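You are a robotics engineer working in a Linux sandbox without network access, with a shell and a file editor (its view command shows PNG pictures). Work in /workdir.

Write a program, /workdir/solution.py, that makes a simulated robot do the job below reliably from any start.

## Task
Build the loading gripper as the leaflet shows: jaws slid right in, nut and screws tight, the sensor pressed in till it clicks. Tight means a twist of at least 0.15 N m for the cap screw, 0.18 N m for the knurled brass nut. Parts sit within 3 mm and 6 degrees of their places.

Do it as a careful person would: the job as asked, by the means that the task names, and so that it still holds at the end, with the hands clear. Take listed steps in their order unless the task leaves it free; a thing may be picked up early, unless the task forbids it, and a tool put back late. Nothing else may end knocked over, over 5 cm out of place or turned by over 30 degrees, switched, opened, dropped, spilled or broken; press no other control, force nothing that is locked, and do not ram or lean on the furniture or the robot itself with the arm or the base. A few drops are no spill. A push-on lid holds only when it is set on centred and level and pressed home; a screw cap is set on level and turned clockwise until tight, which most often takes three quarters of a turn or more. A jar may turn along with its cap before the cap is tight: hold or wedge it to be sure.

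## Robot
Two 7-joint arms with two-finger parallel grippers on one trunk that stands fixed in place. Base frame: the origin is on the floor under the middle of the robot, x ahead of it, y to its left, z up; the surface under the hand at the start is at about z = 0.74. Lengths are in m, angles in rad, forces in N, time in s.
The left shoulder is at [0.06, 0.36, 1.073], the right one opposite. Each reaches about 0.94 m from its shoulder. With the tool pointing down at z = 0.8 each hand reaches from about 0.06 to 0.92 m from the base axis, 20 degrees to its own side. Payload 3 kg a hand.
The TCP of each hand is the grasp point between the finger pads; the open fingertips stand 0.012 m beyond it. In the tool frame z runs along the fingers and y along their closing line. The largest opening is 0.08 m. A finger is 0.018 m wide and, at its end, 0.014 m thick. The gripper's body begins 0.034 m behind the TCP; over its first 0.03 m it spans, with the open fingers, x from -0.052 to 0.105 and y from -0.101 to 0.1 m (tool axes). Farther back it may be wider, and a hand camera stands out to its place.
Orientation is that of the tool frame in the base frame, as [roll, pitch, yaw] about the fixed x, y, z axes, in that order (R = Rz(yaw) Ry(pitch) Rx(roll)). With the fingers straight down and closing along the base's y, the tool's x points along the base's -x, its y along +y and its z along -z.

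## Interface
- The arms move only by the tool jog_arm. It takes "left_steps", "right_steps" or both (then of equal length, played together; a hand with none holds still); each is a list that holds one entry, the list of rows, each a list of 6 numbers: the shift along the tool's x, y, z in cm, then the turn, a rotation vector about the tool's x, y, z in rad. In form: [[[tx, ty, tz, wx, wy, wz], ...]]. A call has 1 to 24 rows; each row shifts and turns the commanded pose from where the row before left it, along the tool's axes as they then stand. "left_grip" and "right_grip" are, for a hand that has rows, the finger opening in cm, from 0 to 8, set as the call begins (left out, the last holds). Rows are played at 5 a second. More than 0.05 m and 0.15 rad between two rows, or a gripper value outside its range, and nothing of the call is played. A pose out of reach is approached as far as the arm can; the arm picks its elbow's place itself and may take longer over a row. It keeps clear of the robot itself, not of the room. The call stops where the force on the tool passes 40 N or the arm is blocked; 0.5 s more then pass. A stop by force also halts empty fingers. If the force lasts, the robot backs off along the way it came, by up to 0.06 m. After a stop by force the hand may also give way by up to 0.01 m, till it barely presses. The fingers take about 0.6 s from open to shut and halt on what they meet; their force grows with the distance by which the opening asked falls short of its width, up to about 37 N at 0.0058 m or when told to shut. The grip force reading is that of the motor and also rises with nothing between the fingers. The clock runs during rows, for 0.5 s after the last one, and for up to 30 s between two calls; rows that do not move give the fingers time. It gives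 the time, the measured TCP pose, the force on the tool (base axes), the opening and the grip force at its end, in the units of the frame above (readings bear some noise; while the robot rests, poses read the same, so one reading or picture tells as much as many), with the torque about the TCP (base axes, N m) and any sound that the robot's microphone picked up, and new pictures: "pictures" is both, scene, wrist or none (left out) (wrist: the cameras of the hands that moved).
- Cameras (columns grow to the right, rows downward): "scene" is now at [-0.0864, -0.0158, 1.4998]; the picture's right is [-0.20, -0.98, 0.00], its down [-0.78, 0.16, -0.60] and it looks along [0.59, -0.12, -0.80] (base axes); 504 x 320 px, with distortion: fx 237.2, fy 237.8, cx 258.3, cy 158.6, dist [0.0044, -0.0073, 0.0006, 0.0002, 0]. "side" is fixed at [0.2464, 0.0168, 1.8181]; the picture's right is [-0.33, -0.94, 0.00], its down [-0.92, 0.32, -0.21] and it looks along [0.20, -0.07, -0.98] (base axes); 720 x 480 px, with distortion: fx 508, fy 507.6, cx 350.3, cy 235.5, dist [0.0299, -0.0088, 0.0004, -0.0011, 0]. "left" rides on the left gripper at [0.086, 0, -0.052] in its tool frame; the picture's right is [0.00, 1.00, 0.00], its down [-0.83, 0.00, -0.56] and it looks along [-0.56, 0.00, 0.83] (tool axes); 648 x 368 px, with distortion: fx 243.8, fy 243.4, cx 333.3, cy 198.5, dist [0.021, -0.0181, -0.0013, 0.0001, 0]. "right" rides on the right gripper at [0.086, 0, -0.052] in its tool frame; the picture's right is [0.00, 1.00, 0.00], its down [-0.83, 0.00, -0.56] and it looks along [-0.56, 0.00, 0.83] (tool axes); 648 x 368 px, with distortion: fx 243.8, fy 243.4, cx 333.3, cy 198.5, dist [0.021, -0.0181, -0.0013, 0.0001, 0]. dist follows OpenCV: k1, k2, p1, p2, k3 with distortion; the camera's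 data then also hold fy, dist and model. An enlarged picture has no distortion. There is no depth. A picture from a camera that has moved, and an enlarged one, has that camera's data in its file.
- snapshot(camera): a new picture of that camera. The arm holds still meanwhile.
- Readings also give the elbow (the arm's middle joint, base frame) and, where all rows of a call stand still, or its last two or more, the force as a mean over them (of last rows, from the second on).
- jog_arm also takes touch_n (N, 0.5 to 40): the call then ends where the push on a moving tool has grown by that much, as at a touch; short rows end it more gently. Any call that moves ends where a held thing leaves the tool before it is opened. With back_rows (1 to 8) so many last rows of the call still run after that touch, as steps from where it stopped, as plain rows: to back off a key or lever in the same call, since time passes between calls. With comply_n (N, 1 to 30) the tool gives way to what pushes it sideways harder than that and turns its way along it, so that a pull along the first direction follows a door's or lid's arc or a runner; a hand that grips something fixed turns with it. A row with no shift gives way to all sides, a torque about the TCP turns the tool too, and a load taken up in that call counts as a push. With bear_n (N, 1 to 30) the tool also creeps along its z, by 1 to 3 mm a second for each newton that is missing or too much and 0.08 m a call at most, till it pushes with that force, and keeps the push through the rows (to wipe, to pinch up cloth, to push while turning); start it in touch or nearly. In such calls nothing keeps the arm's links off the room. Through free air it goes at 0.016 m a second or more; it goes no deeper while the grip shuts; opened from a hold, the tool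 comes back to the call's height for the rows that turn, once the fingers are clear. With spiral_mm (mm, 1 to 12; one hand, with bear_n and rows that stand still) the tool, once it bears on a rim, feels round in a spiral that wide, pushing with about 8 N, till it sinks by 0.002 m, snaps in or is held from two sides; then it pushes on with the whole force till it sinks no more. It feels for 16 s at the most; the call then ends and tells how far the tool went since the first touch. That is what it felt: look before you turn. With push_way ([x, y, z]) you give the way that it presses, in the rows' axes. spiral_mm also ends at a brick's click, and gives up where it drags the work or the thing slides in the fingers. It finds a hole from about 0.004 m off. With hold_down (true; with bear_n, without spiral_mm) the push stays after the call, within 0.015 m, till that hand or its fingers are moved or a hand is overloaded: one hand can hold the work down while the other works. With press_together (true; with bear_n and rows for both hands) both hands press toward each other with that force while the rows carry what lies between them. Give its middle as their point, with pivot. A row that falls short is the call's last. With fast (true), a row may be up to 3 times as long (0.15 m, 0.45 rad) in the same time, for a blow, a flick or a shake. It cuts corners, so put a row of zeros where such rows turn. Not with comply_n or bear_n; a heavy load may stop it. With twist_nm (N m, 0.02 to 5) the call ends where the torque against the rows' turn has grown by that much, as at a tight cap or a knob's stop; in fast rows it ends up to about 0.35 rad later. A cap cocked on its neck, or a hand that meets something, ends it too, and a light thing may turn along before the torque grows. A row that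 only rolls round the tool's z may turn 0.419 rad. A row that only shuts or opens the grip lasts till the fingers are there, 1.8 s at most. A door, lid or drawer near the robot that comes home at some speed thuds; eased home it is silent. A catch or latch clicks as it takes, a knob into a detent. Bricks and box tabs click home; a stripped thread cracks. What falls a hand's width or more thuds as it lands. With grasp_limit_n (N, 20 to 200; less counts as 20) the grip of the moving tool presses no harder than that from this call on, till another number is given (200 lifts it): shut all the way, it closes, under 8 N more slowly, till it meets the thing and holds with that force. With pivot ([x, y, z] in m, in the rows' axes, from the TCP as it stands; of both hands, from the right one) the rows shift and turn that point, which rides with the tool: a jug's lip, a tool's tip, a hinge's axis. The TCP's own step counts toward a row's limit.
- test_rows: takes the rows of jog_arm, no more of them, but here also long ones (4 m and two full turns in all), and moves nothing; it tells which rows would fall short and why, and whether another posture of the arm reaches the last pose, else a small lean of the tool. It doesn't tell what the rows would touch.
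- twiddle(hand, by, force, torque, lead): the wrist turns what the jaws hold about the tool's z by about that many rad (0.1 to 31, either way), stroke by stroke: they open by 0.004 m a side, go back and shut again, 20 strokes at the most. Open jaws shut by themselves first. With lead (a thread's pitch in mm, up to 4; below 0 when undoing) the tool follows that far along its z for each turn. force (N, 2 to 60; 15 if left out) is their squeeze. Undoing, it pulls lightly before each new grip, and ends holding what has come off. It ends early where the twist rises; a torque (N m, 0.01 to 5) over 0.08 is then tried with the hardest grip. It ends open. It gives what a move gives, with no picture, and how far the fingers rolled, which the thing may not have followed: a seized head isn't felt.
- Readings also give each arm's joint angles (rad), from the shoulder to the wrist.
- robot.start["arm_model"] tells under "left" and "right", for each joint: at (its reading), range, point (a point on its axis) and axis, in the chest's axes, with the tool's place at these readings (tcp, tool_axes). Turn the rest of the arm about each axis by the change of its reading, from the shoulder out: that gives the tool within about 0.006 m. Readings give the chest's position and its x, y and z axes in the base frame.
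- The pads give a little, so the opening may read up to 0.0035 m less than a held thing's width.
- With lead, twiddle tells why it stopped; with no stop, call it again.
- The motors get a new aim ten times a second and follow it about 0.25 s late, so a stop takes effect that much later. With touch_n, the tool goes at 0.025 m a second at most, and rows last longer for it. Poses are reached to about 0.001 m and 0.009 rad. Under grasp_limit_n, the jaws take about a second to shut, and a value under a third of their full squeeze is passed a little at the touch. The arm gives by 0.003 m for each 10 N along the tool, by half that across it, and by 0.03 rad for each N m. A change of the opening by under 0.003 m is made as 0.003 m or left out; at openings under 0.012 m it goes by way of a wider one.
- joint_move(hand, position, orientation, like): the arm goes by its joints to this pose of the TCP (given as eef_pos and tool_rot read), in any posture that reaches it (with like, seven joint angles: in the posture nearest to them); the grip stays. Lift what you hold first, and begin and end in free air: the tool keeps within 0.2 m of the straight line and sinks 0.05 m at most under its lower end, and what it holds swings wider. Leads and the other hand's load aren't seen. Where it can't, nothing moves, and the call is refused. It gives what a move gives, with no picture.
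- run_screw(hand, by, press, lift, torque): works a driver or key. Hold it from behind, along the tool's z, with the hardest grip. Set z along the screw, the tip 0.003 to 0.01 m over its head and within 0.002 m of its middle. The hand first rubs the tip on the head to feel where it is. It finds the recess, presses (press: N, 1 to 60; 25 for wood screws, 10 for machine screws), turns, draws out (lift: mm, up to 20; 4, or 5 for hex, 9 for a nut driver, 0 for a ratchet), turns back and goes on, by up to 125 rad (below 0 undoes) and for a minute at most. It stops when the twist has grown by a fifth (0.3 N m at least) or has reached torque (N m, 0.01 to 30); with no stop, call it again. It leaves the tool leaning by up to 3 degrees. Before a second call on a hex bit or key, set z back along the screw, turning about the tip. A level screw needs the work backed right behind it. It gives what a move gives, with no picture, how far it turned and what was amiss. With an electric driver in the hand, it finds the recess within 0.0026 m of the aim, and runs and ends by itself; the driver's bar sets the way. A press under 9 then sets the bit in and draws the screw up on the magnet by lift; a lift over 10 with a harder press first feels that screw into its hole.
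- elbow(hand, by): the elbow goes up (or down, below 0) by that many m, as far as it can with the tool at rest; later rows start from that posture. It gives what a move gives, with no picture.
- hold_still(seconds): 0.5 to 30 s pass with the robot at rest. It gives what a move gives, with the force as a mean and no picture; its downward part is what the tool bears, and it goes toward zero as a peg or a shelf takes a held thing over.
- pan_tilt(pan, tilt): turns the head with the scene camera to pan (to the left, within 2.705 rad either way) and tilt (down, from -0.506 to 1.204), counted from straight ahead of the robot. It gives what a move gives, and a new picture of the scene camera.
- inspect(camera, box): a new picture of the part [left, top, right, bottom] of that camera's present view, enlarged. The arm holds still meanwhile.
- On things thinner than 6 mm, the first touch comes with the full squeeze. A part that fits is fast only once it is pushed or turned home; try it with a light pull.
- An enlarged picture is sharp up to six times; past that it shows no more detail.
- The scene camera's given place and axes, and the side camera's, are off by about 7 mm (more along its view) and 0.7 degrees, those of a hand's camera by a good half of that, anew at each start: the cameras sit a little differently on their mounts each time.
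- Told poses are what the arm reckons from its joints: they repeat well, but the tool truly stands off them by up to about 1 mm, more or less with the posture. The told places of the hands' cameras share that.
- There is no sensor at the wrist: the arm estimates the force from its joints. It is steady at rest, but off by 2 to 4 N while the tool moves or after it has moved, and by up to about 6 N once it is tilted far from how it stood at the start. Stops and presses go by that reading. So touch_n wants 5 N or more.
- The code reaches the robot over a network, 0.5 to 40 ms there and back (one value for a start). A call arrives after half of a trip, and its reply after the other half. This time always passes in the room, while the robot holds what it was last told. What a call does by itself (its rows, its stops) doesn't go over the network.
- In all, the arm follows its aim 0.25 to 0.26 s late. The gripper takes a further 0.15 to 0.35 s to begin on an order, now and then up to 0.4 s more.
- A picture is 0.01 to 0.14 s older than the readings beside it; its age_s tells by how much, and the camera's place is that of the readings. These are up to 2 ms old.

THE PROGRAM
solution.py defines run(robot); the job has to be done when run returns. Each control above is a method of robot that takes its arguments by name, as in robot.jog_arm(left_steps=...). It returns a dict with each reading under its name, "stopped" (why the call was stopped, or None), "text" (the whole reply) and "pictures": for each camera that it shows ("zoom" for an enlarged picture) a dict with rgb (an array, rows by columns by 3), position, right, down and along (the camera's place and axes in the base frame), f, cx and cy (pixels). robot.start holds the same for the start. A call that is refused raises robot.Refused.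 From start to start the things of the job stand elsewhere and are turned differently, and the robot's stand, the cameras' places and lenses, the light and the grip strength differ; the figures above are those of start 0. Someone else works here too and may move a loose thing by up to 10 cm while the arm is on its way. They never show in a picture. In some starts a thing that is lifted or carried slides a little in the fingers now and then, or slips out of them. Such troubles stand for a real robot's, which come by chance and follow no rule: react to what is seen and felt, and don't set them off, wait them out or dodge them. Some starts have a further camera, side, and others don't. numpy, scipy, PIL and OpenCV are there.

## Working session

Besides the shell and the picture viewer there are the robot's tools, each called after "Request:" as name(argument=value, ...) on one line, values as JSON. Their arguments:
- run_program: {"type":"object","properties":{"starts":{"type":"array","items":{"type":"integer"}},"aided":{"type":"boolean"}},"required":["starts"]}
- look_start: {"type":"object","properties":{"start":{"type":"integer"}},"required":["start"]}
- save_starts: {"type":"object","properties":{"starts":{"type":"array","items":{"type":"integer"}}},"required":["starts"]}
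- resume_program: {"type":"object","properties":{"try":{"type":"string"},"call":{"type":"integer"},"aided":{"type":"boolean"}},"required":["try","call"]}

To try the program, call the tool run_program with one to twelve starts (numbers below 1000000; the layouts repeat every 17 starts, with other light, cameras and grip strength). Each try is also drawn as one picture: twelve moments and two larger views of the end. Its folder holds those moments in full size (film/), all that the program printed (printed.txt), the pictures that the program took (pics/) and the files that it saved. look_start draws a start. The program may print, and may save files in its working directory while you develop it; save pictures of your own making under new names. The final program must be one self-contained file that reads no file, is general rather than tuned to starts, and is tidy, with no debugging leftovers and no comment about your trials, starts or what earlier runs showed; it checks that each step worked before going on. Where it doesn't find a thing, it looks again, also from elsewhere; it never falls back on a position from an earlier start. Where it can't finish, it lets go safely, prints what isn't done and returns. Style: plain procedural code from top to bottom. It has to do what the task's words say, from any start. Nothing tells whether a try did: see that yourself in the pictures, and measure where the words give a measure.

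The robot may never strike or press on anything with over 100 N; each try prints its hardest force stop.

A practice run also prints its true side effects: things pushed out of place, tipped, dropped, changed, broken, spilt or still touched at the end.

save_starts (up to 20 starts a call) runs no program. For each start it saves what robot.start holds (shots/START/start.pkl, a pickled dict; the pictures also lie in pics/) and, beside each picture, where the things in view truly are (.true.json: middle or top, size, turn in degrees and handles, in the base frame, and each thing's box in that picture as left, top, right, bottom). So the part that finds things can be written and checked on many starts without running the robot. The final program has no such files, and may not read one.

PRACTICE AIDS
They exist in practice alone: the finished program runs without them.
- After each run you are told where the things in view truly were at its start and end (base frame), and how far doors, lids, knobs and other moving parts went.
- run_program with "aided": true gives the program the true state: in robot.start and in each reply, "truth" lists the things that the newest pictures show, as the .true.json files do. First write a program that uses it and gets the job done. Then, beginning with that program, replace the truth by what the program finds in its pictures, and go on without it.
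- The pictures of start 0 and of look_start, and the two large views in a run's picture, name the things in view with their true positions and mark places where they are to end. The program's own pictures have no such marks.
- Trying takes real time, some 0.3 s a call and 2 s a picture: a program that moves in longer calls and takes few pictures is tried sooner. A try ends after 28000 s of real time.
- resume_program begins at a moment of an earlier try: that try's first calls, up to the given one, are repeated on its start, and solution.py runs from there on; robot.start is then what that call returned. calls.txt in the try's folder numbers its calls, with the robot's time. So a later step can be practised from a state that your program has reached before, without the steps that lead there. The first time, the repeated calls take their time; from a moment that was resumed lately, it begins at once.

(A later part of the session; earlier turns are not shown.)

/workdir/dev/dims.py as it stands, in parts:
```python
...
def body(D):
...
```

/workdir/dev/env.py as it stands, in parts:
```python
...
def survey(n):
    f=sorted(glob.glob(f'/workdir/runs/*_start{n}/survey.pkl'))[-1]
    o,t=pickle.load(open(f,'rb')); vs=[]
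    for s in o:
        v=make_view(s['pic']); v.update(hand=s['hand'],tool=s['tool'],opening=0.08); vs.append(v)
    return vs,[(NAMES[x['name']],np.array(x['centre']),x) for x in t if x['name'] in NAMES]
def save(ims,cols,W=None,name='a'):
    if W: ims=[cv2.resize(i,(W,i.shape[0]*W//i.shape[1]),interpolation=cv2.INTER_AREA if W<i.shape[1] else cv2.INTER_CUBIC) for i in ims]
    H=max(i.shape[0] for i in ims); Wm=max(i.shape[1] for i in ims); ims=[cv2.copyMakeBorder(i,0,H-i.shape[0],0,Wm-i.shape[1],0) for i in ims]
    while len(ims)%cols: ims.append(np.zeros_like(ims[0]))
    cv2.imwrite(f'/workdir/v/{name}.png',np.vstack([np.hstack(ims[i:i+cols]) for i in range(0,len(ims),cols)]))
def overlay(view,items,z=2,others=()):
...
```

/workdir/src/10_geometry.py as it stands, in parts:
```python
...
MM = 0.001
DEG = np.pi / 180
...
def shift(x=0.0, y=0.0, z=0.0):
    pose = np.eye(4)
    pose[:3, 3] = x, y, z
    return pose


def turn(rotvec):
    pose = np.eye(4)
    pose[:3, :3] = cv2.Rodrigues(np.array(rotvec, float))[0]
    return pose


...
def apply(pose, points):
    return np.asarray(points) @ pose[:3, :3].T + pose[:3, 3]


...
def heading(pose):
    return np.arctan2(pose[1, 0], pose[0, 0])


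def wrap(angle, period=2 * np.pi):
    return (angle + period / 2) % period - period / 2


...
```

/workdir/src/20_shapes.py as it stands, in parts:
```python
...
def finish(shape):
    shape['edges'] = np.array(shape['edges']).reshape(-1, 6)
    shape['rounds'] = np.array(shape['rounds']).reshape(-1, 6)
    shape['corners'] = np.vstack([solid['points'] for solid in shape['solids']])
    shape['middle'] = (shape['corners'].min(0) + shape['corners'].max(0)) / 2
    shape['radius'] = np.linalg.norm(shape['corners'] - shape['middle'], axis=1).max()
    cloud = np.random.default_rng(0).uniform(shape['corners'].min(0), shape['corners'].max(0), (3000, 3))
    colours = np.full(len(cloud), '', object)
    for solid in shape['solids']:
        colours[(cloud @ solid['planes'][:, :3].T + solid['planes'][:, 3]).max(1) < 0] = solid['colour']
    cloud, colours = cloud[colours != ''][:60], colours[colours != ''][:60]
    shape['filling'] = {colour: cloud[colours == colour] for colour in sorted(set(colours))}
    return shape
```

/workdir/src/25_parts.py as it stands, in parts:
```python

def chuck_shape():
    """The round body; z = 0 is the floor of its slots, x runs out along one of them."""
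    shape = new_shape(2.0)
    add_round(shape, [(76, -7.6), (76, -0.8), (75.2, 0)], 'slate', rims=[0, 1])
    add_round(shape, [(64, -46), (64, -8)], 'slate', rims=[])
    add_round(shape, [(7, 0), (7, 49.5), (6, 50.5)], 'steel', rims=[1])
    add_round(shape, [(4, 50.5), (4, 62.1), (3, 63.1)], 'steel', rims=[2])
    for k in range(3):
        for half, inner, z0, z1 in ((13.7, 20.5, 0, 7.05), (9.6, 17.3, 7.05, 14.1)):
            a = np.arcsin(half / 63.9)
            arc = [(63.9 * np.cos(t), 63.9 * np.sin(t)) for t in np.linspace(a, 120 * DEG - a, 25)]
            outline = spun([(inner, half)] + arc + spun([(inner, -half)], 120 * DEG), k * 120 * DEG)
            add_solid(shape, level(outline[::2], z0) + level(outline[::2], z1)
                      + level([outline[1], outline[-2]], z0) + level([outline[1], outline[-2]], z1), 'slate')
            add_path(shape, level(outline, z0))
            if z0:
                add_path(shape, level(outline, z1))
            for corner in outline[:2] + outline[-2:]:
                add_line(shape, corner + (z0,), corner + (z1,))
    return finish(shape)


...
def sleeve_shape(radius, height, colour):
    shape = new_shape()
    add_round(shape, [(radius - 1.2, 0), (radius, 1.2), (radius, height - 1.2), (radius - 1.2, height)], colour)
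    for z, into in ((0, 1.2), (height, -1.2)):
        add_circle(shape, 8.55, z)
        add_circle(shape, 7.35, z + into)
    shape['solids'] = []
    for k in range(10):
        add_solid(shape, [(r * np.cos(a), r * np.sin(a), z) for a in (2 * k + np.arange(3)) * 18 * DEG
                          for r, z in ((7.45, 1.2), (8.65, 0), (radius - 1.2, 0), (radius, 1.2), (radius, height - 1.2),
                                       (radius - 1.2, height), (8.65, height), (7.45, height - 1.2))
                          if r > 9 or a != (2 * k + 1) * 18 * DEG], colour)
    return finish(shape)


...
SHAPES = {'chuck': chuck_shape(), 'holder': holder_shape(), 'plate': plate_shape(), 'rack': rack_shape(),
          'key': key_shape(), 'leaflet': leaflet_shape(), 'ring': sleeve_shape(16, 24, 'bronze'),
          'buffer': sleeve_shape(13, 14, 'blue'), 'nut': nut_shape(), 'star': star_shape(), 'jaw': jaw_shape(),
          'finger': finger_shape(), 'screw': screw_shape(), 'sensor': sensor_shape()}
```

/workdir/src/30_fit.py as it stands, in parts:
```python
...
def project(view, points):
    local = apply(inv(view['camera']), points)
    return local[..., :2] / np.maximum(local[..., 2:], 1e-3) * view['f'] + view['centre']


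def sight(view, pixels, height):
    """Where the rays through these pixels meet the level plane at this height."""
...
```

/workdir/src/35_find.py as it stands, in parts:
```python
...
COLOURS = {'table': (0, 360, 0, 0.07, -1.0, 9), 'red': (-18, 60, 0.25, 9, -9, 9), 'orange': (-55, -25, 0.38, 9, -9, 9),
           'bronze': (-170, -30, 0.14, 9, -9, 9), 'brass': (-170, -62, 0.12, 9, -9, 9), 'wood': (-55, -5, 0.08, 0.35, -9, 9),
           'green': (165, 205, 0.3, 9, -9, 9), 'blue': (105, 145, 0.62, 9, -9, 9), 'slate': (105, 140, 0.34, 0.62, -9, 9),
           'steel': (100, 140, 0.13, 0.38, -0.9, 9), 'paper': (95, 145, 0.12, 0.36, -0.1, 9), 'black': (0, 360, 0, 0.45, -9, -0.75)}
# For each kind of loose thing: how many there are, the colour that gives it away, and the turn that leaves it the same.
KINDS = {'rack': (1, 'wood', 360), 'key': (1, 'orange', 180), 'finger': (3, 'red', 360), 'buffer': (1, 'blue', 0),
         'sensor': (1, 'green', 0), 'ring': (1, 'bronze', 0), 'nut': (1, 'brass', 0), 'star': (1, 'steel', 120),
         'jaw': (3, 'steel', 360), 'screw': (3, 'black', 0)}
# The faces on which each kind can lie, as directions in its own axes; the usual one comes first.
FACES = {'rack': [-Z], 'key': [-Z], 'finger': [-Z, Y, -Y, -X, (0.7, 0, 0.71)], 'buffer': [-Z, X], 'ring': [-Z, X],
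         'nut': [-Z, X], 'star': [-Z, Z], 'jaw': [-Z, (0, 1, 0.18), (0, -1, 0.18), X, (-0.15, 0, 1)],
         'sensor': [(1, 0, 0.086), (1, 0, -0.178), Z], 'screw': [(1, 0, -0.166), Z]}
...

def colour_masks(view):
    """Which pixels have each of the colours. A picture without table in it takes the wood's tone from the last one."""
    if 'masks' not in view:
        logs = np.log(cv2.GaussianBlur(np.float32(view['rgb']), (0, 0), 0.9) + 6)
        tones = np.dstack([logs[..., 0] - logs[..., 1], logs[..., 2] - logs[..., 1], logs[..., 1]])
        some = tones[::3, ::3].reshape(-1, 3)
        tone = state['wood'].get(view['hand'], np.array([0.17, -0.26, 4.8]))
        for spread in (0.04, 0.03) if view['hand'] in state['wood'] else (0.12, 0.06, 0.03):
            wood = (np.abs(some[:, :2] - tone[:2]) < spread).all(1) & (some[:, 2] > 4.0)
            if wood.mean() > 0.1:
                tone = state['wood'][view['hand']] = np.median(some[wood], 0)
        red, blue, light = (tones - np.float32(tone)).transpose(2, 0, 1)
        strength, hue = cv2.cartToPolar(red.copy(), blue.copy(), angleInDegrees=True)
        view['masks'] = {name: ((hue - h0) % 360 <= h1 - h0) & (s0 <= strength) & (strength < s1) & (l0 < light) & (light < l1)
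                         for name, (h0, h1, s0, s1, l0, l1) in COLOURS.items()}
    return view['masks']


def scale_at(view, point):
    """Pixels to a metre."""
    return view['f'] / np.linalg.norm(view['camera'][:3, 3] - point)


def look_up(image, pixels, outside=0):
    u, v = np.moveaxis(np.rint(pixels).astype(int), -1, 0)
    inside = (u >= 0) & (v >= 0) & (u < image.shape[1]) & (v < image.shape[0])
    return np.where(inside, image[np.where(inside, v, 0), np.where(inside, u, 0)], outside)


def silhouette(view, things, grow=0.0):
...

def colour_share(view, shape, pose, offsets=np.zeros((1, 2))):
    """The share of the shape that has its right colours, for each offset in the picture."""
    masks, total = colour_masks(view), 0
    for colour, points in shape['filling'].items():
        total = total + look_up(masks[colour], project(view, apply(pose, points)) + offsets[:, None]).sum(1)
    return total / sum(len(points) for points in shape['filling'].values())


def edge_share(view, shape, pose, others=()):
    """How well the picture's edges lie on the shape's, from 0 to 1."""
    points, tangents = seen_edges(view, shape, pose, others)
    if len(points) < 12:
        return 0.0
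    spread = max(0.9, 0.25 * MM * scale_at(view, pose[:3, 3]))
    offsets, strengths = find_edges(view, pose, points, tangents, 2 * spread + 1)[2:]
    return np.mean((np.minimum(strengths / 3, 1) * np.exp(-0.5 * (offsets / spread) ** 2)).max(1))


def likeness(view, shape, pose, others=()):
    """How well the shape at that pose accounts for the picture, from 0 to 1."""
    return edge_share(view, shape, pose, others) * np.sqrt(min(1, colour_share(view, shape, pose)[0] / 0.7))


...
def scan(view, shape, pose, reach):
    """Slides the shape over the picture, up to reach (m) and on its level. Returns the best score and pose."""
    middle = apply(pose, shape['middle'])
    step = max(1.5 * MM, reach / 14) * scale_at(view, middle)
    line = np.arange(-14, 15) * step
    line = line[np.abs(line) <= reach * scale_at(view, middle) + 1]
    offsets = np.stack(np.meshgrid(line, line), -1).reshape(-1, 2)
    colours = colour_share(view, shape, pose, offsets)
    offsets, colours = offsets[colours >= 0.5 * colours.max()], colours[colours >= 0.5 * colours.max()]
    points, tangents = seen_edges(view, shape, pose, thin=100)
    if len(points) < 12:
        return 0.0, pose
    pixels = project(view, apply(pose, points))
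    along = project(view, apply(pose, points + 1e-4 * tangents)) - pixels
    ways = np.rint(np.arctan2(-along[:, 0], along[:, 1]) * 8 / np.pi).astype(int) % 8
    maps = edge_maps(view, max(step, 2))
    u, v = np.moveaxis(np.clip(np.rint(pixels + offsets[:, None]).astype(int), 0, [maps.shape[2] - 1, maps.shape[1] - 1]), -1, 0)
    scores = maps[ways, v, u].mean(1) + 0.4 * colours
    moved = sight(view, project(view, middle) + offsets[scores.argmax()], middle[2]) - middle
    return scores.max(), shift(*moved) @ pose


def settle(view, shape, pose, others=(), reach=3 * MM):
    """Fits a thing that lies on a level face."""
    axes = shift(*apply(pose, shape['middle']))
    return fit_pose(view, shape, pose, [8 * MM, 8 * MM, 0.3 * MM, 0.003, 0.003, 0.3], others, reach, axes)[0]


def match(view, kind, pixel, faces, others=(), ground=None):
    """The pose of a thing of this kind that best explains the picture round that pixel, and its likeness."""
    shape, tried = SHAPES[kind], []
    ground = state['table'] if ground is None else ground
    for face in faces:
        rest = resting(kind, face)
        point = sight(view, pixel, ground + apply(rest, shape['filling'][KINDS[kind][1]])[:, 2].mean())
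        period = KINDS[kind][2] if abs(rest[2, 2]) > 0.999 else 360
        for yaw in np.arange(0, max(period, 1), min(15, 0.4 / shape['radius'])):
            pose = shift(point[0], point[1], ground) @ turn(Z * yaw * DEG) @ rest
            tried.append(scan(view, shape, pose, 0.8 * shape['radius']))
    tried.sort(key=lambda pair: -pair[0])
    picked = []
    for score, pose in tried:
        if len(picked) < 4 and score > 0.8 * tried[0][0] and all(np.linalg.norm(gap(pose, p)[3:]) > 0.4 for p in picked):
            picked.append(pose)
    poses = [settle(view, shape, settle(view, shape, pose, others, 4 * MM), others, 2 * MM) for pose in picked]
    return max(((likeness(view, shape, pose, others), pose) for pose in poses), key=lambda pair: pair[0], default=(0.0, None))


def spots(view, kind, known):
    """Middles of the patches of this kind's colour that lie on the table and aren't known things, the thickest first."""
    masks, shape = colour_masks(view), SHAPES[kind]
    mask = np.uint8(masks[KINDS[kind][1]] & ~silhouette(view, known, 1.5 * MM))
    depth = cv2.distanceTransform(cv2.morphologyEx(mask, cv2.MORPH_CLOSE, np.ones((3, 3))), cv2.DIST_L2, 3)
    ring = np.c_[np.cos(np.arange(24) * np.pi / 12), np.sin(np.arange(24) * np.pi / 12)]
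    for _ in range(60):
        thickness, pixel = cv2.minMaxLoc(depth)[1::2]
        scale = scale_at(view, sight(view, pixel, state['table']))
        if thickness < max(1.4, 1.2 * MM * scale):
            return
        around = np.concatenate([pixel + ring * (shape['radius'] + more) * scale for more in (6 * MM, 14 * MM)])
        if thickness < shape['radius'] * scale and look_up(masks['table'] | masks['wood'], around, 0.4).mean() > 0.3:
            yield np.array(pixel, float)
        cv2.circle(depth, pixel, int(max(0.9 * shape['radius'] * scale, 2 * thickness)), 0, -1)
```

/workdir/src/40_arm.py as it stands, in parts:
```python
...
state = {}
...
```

View /workdir/v/a.png

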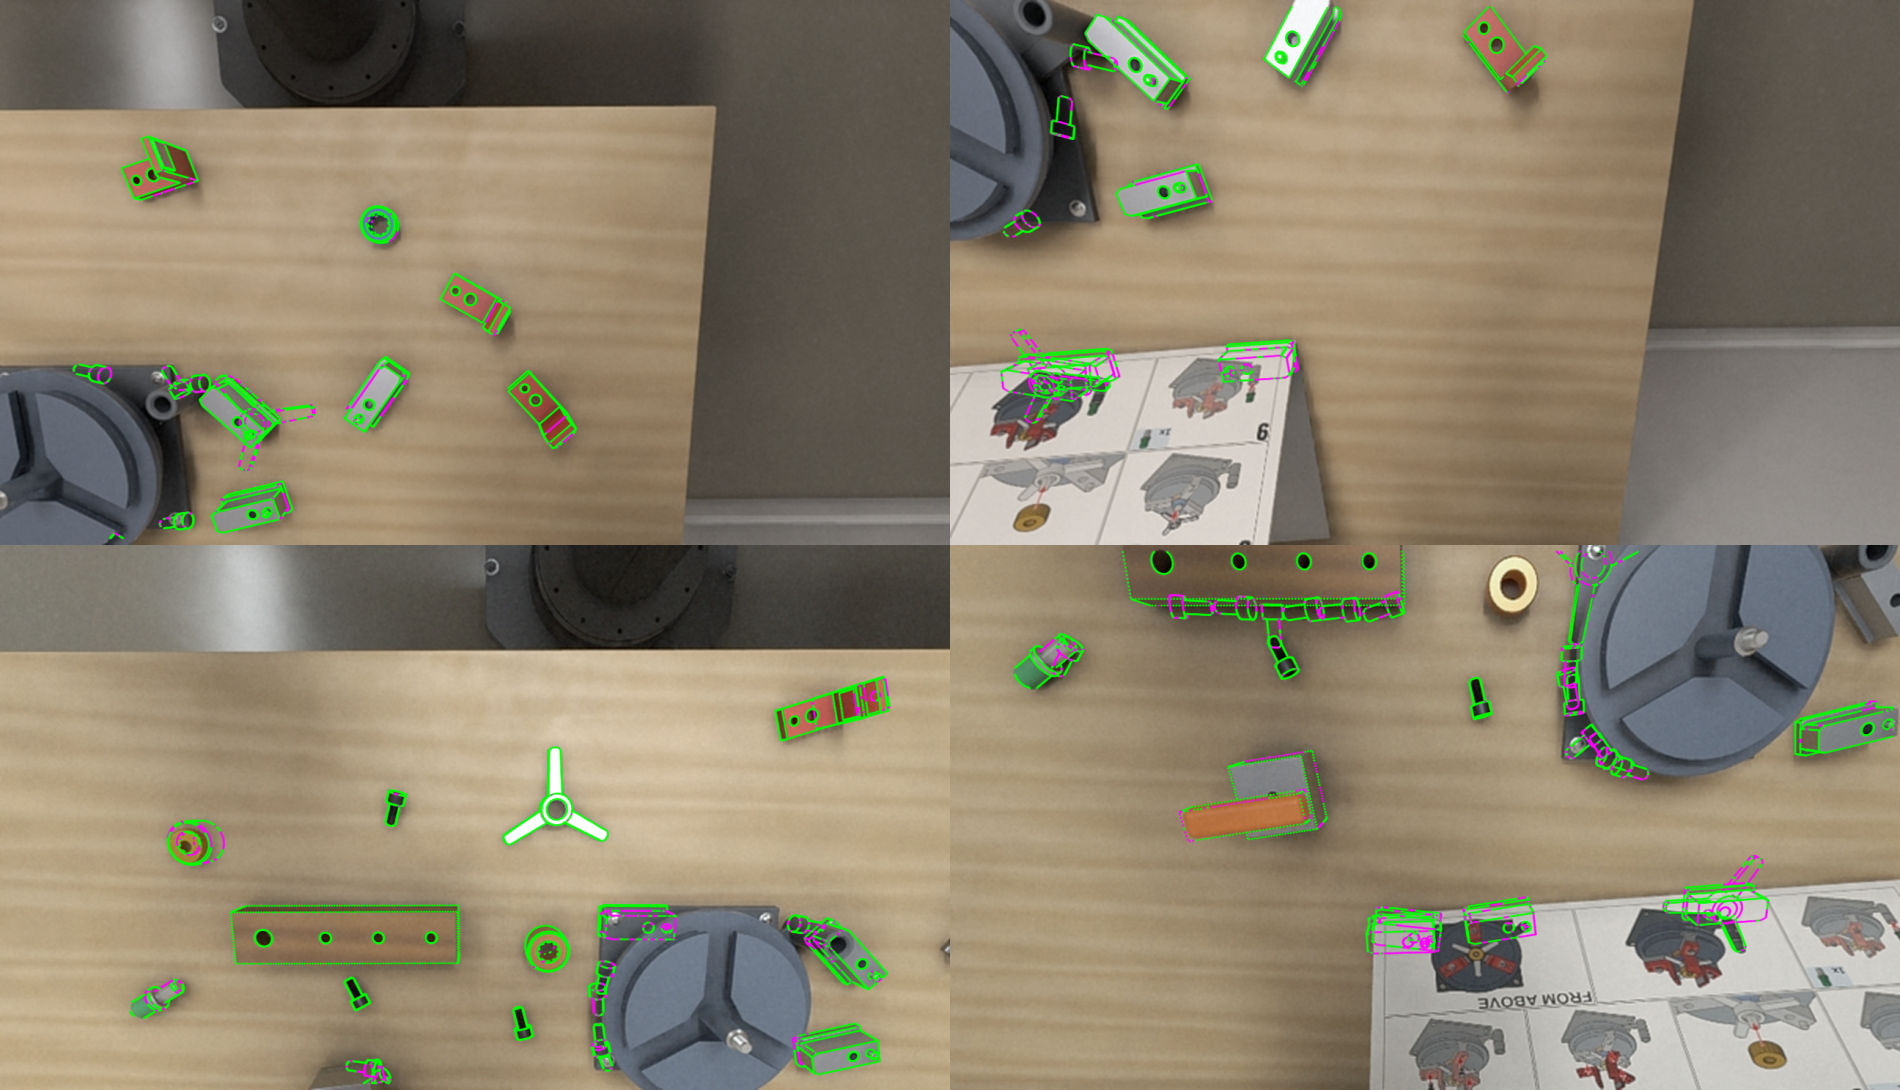

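```bash
cd /workdir && cat dev/ba.py dev/e1.py; cat > dev/t4.py <<'EOF'
exec(open('/workdir/dev/env.py').read())
COL={'table':(120,170,200),'wood':(0,60,120),'slate':(120,80,60),'steel':(170,170,170),'paper':(255,255,255),'black':(0,0,0),'red':(0,0,255),'bronze':(0,140,255),'brass':(0,255,255),'orange':(0,90,255),'green':(0,200,0),'blue':(255,0,0)}
ims=[]
for n,i in((8,3),(8,1),(13,3),(6,1)):
    vs,tr=survey(n); state.update(table=.74,wood={})
    for v in vs: colour_masks(v)
    v=vs[i]; im=np.full(v['rgb'].shape,(255,0,255),np.uint8)
    for k,c in COL.items(): im[v['masks'][k]]=c
    ims+=[v['rgb'][...,::-1],im]
save(ims,2)
EOF
python3 dev/t4.py
```

```text
from dims import *
import pickle
SH=pickle.load(open('/workdir/runs/008_start0/shots.pkl','rb'))
def toolpose(r,h):
    T=np.eye(4);T[:3,:3]=Rotation.from_euler('xyz',r[h+'_tool_rot']).as_matrix();T[:3,3]=r[h+'_eef_pos'];return T
k=75/77
D=dict(rb=63,z0=46.2,c=0.8,R=75,zf=54.7,rp=6.8,zs=104.3,rt=3.9,zt=116.5,w0=13.5,w1=9.4,z1=61.7,z2=68.5,rs=63,rs0=62.9,xi=17.3,xi0=20)
S=[s for s in SH if s['tag']=='body']
vs=[make_view(s['pic']) for s in S]
P=[]
for v in vs:
    p,sh=fit_pose(v,body(D),shift(.5587,-.0728,.74)@turn([0,0,np.pi]),[4*MM]*3+[1*DEG]*3,reach=6*MM);P.append(p)
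D,P=fit_dims(body,D,vs,P,fixed=('c','zf','R','rb'),iters=3)
pickle.dump((D,P),open('/workdir/v/bodyfit.pkl','wb'))
for h in('right','left'):
  idx=[i for i,s in enumerate(S) if s['hand']==h]
  for src in('cam','tool'):
    M0=inv(toolpose(S[idx[0]]['r'],h))@vs[idx[0]]['told']
    base=[vs[i]['told'] if src=='cam' else toolpose(S[i]['r'],h)@M0 for i in idx]
    rel=[inv(vs[i]['camera'])@P[i]@shift(0,0,.07) for i in idx]
    def res(x,w=0.1):
        B=shift(.5587,-.0728,.81)@nudge(x[:6])@turn([0,0,np.pi]); o=[]
        for b,r in zip(base,rel):
            r=placed(r,r[:3,3]*(1+x[12])); g=gap(B,b@nudge(x[6:12])@r); o.append(np.r_[g[:3],g[3:]*w])
        return np.concatenate(o)*1000
    x=least_squares(res,np.zeros(13),x_scale=1e-3).x; r=res(x,1).reshape(-1,6)
    print(h,src,'body',x[:6]*1000,'cam',x[6:12]*1000,'scale',x[12].round(4),'rms',np.sqrt((r**2).mean(0)))
    print(r.T[:3])
def run(robot):
    begin(robot); h='right'
    jmove(robot,'left',[0.45,0.5,1.08],DOWN)
    jmove(robot,h,[0.42,-0.1,0.9],DOWN)
    def J(rows,tag,**kw):
        p0,R0=pose(h); r=note(robot.jog_arm(right_steps=[rows],**kw)); p,R=pose(h)
        print(tag,'d',(R0.T@(p-p0)*1000).round(1),(Rot.from_matrix(R0.T@R).as_rotvec()*1000).round(0),'z',p[2],'F',r[h+'_force'],'T',r[h+'_torque'],r['clock'],(r['stopped'] or '')[:90]); return r
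    move(robot,h,[0.42,-0.08,0.756],DOWN,grip=0)
    r=J([[0,0,0.06,0,0,0]]*15,'touch',touch_n=6)
    J([[0]*6]*3,'zero');J([[0,0,-0.4,0,0,0]],'z-4')
    r=J([[0]*6]*10,'bear',bear_n=6);J([[0]*6]*3,'zero');J([[0,0,-0.4,0,0,0]],'z-4')
    r=J([[0,0,0.1,0,0,0]]*7,'plain');J([[0]*6]*3,'zero')
    move(robot,h,[0.42,-0.08,0.86],DOWN)
    move(robot,h,[0.505,-0.0705,0.86],DOWN,grip=0.06)
    move(robot,h,[0.486,-0.0705,0.85],DOWN,grip=0.0)
    move(robot,h,[0.49,-0.0705,0.815],DOWN)
    z=zoom_at(robot,h,[0.52,-0.07,0.81],0.04); keep(h,z,'x')
    move(robot,h,[0.49,-0.0705,0.85],DOWN)
    move(robot,h,[0.49,-0.055,0.85],DOWN,grip=0.0)
    move(robot,h,[0.478,-0.03,0.85],DOWN,grip=0.0)
    move(robot,h,[0.478,-0.03,0.799],DOWN,grip=0.0)
    r=J([[-0.07,0,0,0,0,0]]*20,'side',touch_n=8)
    r=J([[0,-0.3,0,0,0,0]]*5,'rub',bear_n=10,push_way=[-0.85,-0.5,0])
    J([[0.5,0,0,0,0,0]]*2,'back')
    J([[0,0,-3,0,0,0]]*3,'up')
    z=zoom_at(robot,h,[0.55,-0.07,0.81],0.06); keep(h,z,'x')
```

View /workdir/v/a.png

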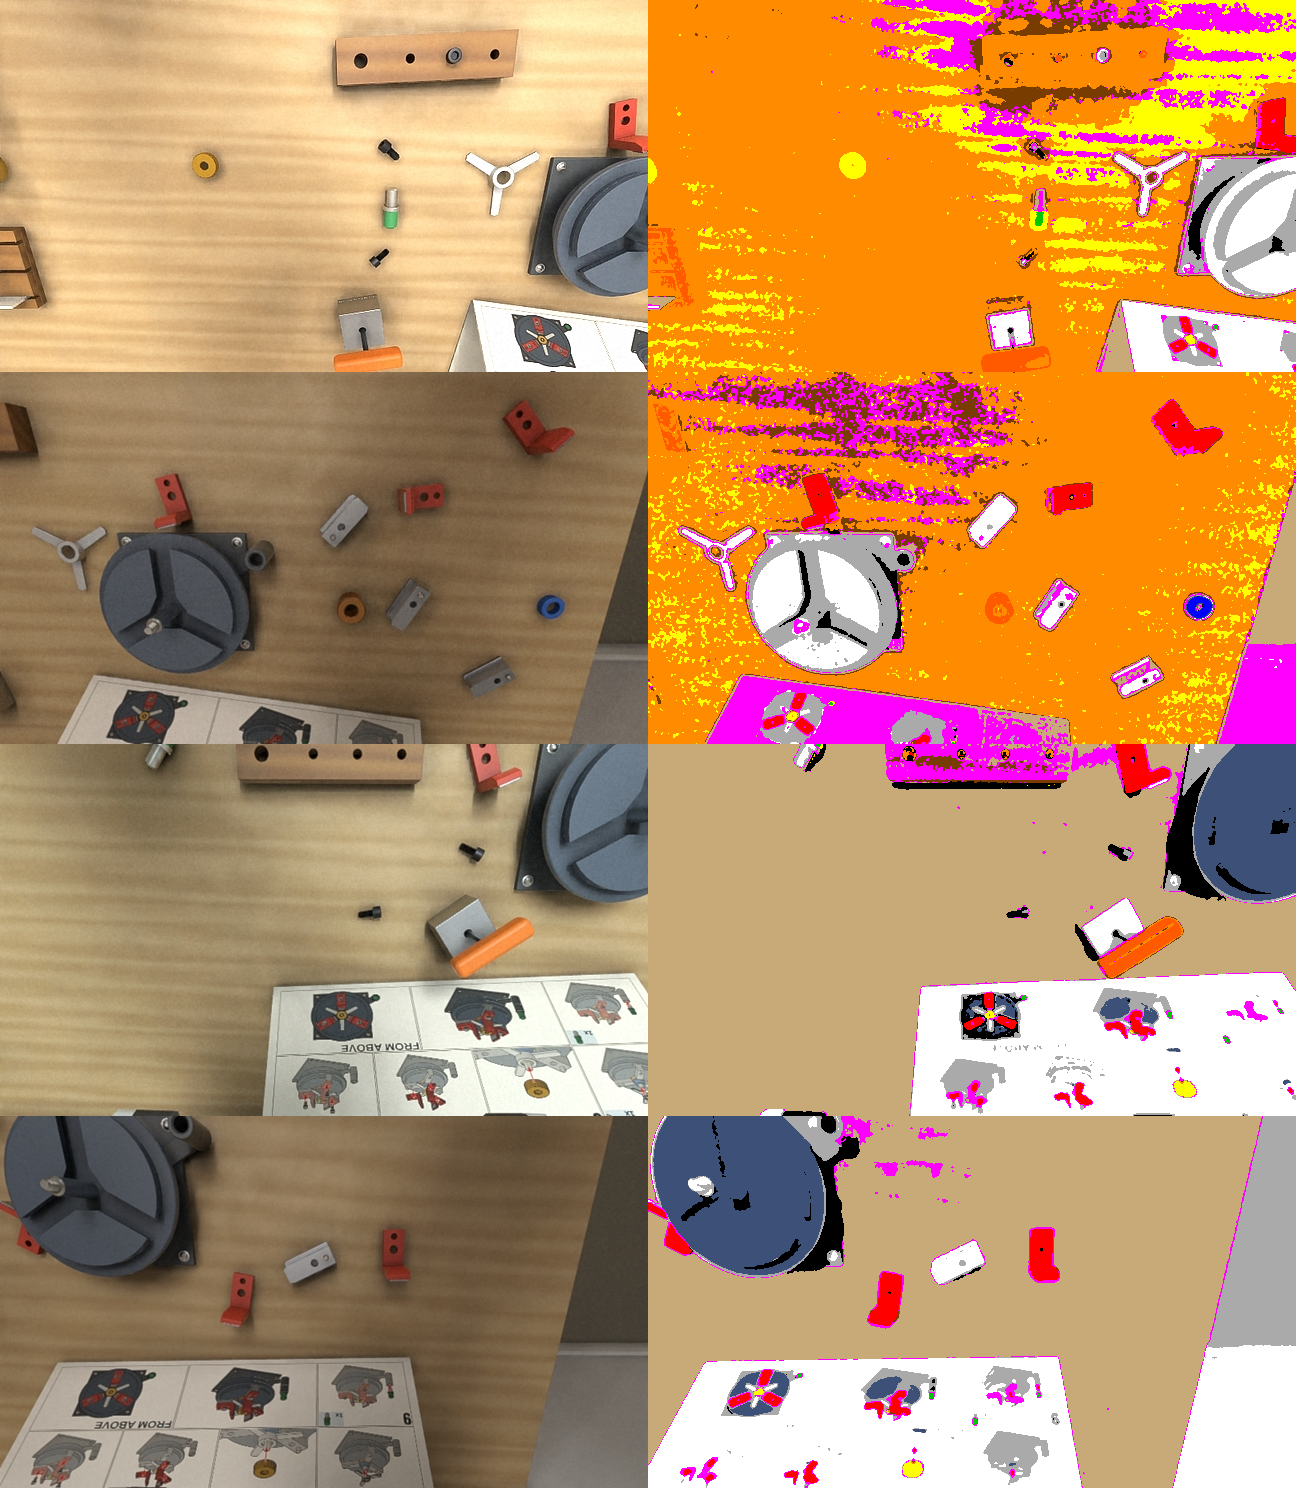

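```bash
cd /workdir && python3 - <<'EOF'
s=open('src/35_find.py').read()
a=s.index("def colour_masks(view):"); b=s.index("def scale_at")
s=s[:a]+'''def colour_masks(view):
    """Which pixels have each of the colours, taking the warmest broad tone in the picture for the table's."""
    if 'masks' not in view:
        logs = np.log(cv2.GaussianBlur(np.float32(view['rgb']), (0, 0), 0.9) + 6)
        tones = np.dstack([logs[..., 0] - logs[..., 1], logs[..., 2] - logs[..., 1], logs[..., 1]])
        bare = tones[~silhouette(view, solids_of(state['things'])) & (tones[..., 2] > 3.8)][::7]
        warmth = bare[:, 0] - bare[:, 1]
        counts = np.array([np.sum(np.abs(warmth - w) < 0.04) for w in WARMTHS])
        broad = (counts > 0.012 * logs[..., 0].size) & (counts >= np.maximum(np.roll(counts, 1), np.roll(counts, -1)))
        if broad.any():
            state['wood'][view['hand']] = np.median(bare[np.abs(warmth - WARMTHS[broad][-1]) < 0.06], 0)
        red, blue, light = np.float32(tones - state['wood'].get(view['hand'], [0.17, -0.26, 4.8])).transpose(2, 0, 1)
        strength, hue = cv2.cartToPolar(red.copy(), blue.copy(), angleInDegrees=True)
        view['masks'] = {name: ((hue - h0) % 360 <= h1 - h0) & (s0 <= strength) & (strength < s1) & (l0 < light) & (light < l1)
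                         for name, (h0, h1, s0, s1, l0, l1) in COLOURS.items()}
    return view['masks']


def solids_of(things):
    return [(SHAPES[thing['kind']], thing['pose']) for thing in things]


'''+s[b:]
s=s.replace("'wood': (-55, -5, 0.08, 0.35, -9, 9)","'wood': (-55, 30, 0.06, 0.35, -9, 9)")
s=s.replace("# For each kind of loose thing","WARMTHS = np.arange(0.24, 0.8, 0.02)\n# For each kind of thing")
s=s.replace("KINDS = {'rack'","KINDS = {'chuck': (1, 'slate', 120), 'rack'").replace("'nut': (1, 'brass', 0)","'nut': (1, 'bronze', 0)").replace("FACES = {'rack'","FACES = {'chuck': [-Z], 'rack'")
s=s.replace("""    return edge_share(view, shape, pose, others) * np.sqrt(min(1, colour_share(view, shape, pose)[0] / 0.7))
""","""    rim = silhouette(view, [(shape, pose)], 4 * MM) & ~silhouette(view, [(shape, pose), *others], 2 * MM)
    spill = np.sum(colour_masks(view)[next(iter(shape['filling']))] & rim) / max(rim.sum(), 1)
    colours = min(1, colour_share(view, shape, pose)[0] / 0.7)
    return edge_share(view, shape, pose, others) * np.sqrt(colours) * np.clip(1.15 - spill, 0, 1)
""")
s=s.replace("apply(rest, shape['filling'][KINDS[kind][1]])[:, 2].mean())","apply(rest, shape['filling'].get(KINDS[kind][1], shape['corners']))[:, 2].mean())")
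a=s.index("def spots(")
s=s[:a]+'''def spots(view, colour, radius, known):
    """Middles of the patches of that colour that lie on the table and aren't known things, the thickest first."""
    masks = colour_masks(view)
    ground = masks['table'] | masks['wood']
    scale = scale_at(view, sight(view, np.array(ground.shape[::-1]) / 2, state['table']))
    broad = cv2.distanceTransform(np.uint8(~ground), cv2.DIST_L2, 3) > (radius + 25 * MM) * scale
    clear = cv2.distanceTransform(np.uint8(~broad), cv2.DIST_L2, 3) > (radius + 27 * MM) * scale
    mask = np.uint8(masks[colour] & clear & ~silhouette(view, known, 3 * MM))
    depth = cv2.distanceTransform(cv2.morphologyEx(mask, cv2.MORPH_CLOSE, np.ones((3, 3))), cv2.DIST_L2, 3)
    ring = np.c_[np.cos(np.arange(24) * np.pi / 12), np.sin(np.arange(24) * np.pi / 12)]
    for _ in range(40):
        thickness, pixel = cv2.minMaxLoc(depth)[1::2]
        scale = scale_at(view, sight(view, pixel, state['table']))
        if thickness < max(1.4, 0.07 * radius * scale):
            return
        around = np.concatenate([pixel + ring * (radius + more) * scale for more in (6 * MM, 14 * MM)])
        if look_up(ground, around, 0.4).mean() > 0.3 and not silhouette(view, known, 2 * MM)[pixel[::-1]]:
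            yield np.array(pixel, float)
        cv2.circle(depth, pixel, int(max(0.9 * radius * scale, 2 * thickness)), 0, -1)


def search(view, kinds, known, any_face=False):
    """The things of these kinds that the picture shows, apart from the known ones."""
    found, known = [], list(known)
    for colour in dict.fromkeys(KINDS[kind][1] for kind in KINDS if kind in kinds):
        rivals = [kind for kind in KINDS if KINDS[kind][1] == colour]
        for pixel in spots(view, colour, max(SHAPES[kind]['radius'] for kind in rivals), known):
            tries = [(*match(view, kind, pixel, FACES[kind][:None if any_face else 1], known), kind) for kind in rivals]
            score, pose, kind = max(tries, key=lambda one: one[0])
            if score > 0.42:
                found.append({'kind': kind, 'pose': pose, 'score': score, 'at': 'table'})
                known.append((SHAPES[kind], pose))
    return found


def find_holder(views, chuck):
    """The pose of the sensor's socket, which stands on the plate beside the body."""
    def score(pose):
        return sum(edge_share(view, SHAPES[kind], pose, [(SHAPES['chuck'], chuck)], 2.5 * MM)
                   + colour_share(view, SHAPES[kind], pose, ('slate', 'black', 'steel'))[0]
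                   for view in views for kind in ('holder', 'plate'))
    foot = shift(*chuck[:2, 3], chuck[2, 3] - CHUCK_FLOOR)
    return max((foot @ turn(Z * yaw * DEG) @ shift(HOLDER_OUT) for yaw in range(0, 360, 2)), key=score)


def find_leaflet(views, chuck):
    """The pose of the leaflet, which stands somewhere behind the body."""
    across = np.linspace(-0.2, 0.2, 9)
    card = np.array([(0.46 * z, y, z) for y in across for z in (0.005, 0.02, 0.1)])
    beside = np.array([(-0.012, y, 0) for y in across] + [(0.46 * z, y, z) for y in (-0.235, 0.235) for z in (0.005, 0.04, 0.08)])
    best = (0, None)
    places = np.stack(np.meshgrid(np.arange(0.09, 0.4, 0.008), np.arange(-0.3, 0.3, 0.012), [0]), -1).reshape(-1, 1, 3)
    places = places + [chuck[0, 3], chuck[1, 3], state['table']]
    for yaw in np.arange(-30, 31, 3) * DEG:
        score = 0
        for view in views:
            on, off = (project(view, apply(turn(Z * yaw), points) + places) for points in (card, beside))
            masks = colour_masks(view)
            score = score + (look_up(masks['paper'], on).mean(1) - look_up(masks['table'], on).mean(1)
                             + look_up(masks['table'], off).mean(1) - look_up(masks['paper'], off).mean(1)) \\
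                * np.minimum(1, 3 * look_up(masks['paper'], on).mean(1))
        best = max(best, (score.max(), shift(*places[score.argmax(), 0]) @ turn(Z * yaw)), key=lambda pair: pair[0])
    return best[1]
'''
s=s.replace('''def colour_share(view, shape, pose, offsets=np.zeros((1, 2))):
    """The share of the shape that has its right colours, for each offset in the picture."""
    masks, total = colour_masks(view), 0
    for colour, points in shape['filling'].items():
        total = total + look_up(masks[colour], project(view, apply(pose, points)) + offsets[:, None]).sum(1)
''','''def colour_share(view, shape, pose, also=(), offsets=np.zeros((1, 2))):
    """The share of the shape that has its right colours, for each offset in the picture."""
    masks, total = colour_masks(view), 0
    for colour, points in shape['filling'].items():
        pixels = project(view, apply(pose, points)) + offsets[:, None]
        total = total + np.any([look_up(masks[name], pixels) for name in (colour, *also)], axis=0).sum(1)
''')
s=s.replace("colour_share(view, shape, pose, offsets)","colour_share(view, shape, pose, offsets=offsets)")
s=s.replace("def edge_share(view, shape, pose, others=()):","def edge_share(view, shape, pose, others=(), slack=0.25 * MM):").replace("max(0.9, 0.25 * MM * scale_at","max(0.9, slack * scale_at")
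open('src/35_find.py','w').write(s)
s=open('src/25_parts.py').read()
s=s.replace("def chuck_shape():","CHUCK_FLOOR = 55.2 * MM\nHOLDER_OUT = 101.5 * MM\n\n\ndef chuck_shape():")
s=s.replace("[(64, -46), (64, -8)]","[(64, -55.2), (64, -8)]")
s=s.replace("for a in (2 * k + np.arange(3)) * 18 * DEG","for a in (2 * k + np.array([-0.3, 1, 2.3])) * 18 * DEG").replace("if r > 9 or a != (2 * k + 1) * 18 * DEG]","if r > 9 or abs(a - (2 * k + 1) * 18 * DEG) > 0.1]").replace("(7.45, 1.2), (8.65, 0)","(7.9, 1.2), (9.1, 0)").replace("(8.65, height), (7.45, height - 1.2)","(9.1, height), (7.9, height - 1.2)").replace("if r > 9 or","if r > 10 or")
open('src/25_parts.py','w').write(s)
s=open('src/20_shapes.py').read()
s=s.replace("for colour in sorted(set(colours))}","for colour in sorted(set(colours), key=list(colours).count)[::-1]}")
open('src/20_shapes.py','w').write(s)
EOF
cat > dev/t3.py <<'EOF'
exec(open('/workdir/dev/env.py').read())
res={}; T={}; lims=[]
for n in map(int,sys.argv[1:]):
    vs,tr=survey(n); state.update(table=.74,wood={},things=[]); ims=[]; t0=time.time()
    cs=[c for v in vs for c in search(v,['chuck'],[])]
    ch=max(cs,key=lambda c:c['score'])['pose']
    ho=find_holder(vs,ch); le=find_leaflet(vs,ch)
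    print(n,[round(float(c['score']),2) for c in cs],ch[:2,3],int(heading(ch)/DEG),round(heading(ho)/DEG),le[:2,3]-ch[:2,3],round(heading(le)/DEG),round(time.time()-t0,1),end=' '); t0=time.time()
    seen={}
    for v in vs:
        c=settle(v,SHAPES['chuck'],ch,reach=8*MM); D=shift(*(c-ch)[:3,3]) if np.linalg.norm((c-ch)[:3,3])<.012 else np.eye(4)
        known=[(SHAPES['chuck'],D@ch),(SHAPES['holder'],D@ho),(SHAPES['plate'],D@ho),(SHAPES['leaflet'],le)]
        for f in search(v,list(KINDS)[1:],known):
                kind,p,s=f['kind'],f['pose'],f['score']
                c=apply(p,SHAPES[kind]['middle'])
                d=[(np.linalg.norm((c-cc)[:2]),i) for i,(k,cc,x) in enumerate(tr) if k==kind]
                d,i=min(d) if d else (1,None)
                ok=d<(0.022 if kind in('star','key') else 0.014)
                yaw=wrap(heading(p)/DEG-tr[i][2]['yaw'],360) if ok and kind in('jaw','finger','rack') else 0
                ok=ok and abs(yaw)<10
                if ok: seen[i]=max(seen.get(i,0),s)
                else: res.setdefault((kind,False),[]).append((round(s,2),n,int(yaw)))
                known.append((SHAPES[kind],p))
        ims.append(overlay(v,known))
    for i,(k,cc,x) in enumerate(tr): res.setdefault((k,True),[]).append((round(seen.get(i,0),2),n))
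    print(round(time.time()-t0,1)); lims+=ims
save(lims[-8:],2,950)
for k in sorted(res):
    r=sorted(res[k]); print(k,len(r),[tuple(map(float,a)) for a in (r[:6]+r[-1:] if k[1] else r[-6:])])
EOF
time python3 dev/t3.py 1 2 3 4 5 6 7 9 10 11 12 13 14 15 16 8 0
```

```text
1 [0.71] [ 0.51  -0.022] 59 120 [ 0.138 -0.072] 0 4.0 10.0
2 [0.71] [ 0.508 -0.018] 60 118 [0.186 0.024] -3 3.4 9.4
3 [0.7] [0.614 0.074] 60 120 [0.154 0.012] 0 3.1 6.8
4 [0.68, 0.65] [ 0.557 -0.071] 60 120 [0.178 0.048] 6 3.4 7.0
5 [0.69] [ 0.515 -0.012] 60 120 [ 0.17  -0.012] 9 4.2 10.8
6 [0.63, 0.52] [0.558 0.031] 59 120 [0.178 0.084] 0 4.0 6.5Traceback (most recent call last):
  File "/workdir/dev/t3.py", line 6, in <module>
    ch=max(cs,key=lambda c:c['score'])['pose']
       ~~~^^^^^^^^^^^^^^^^^^^^^^^^^^^^
ValueError: max() iterable argument is empty

real	1m14.867s
user	1m14.555s
sys	0m0.460s
```

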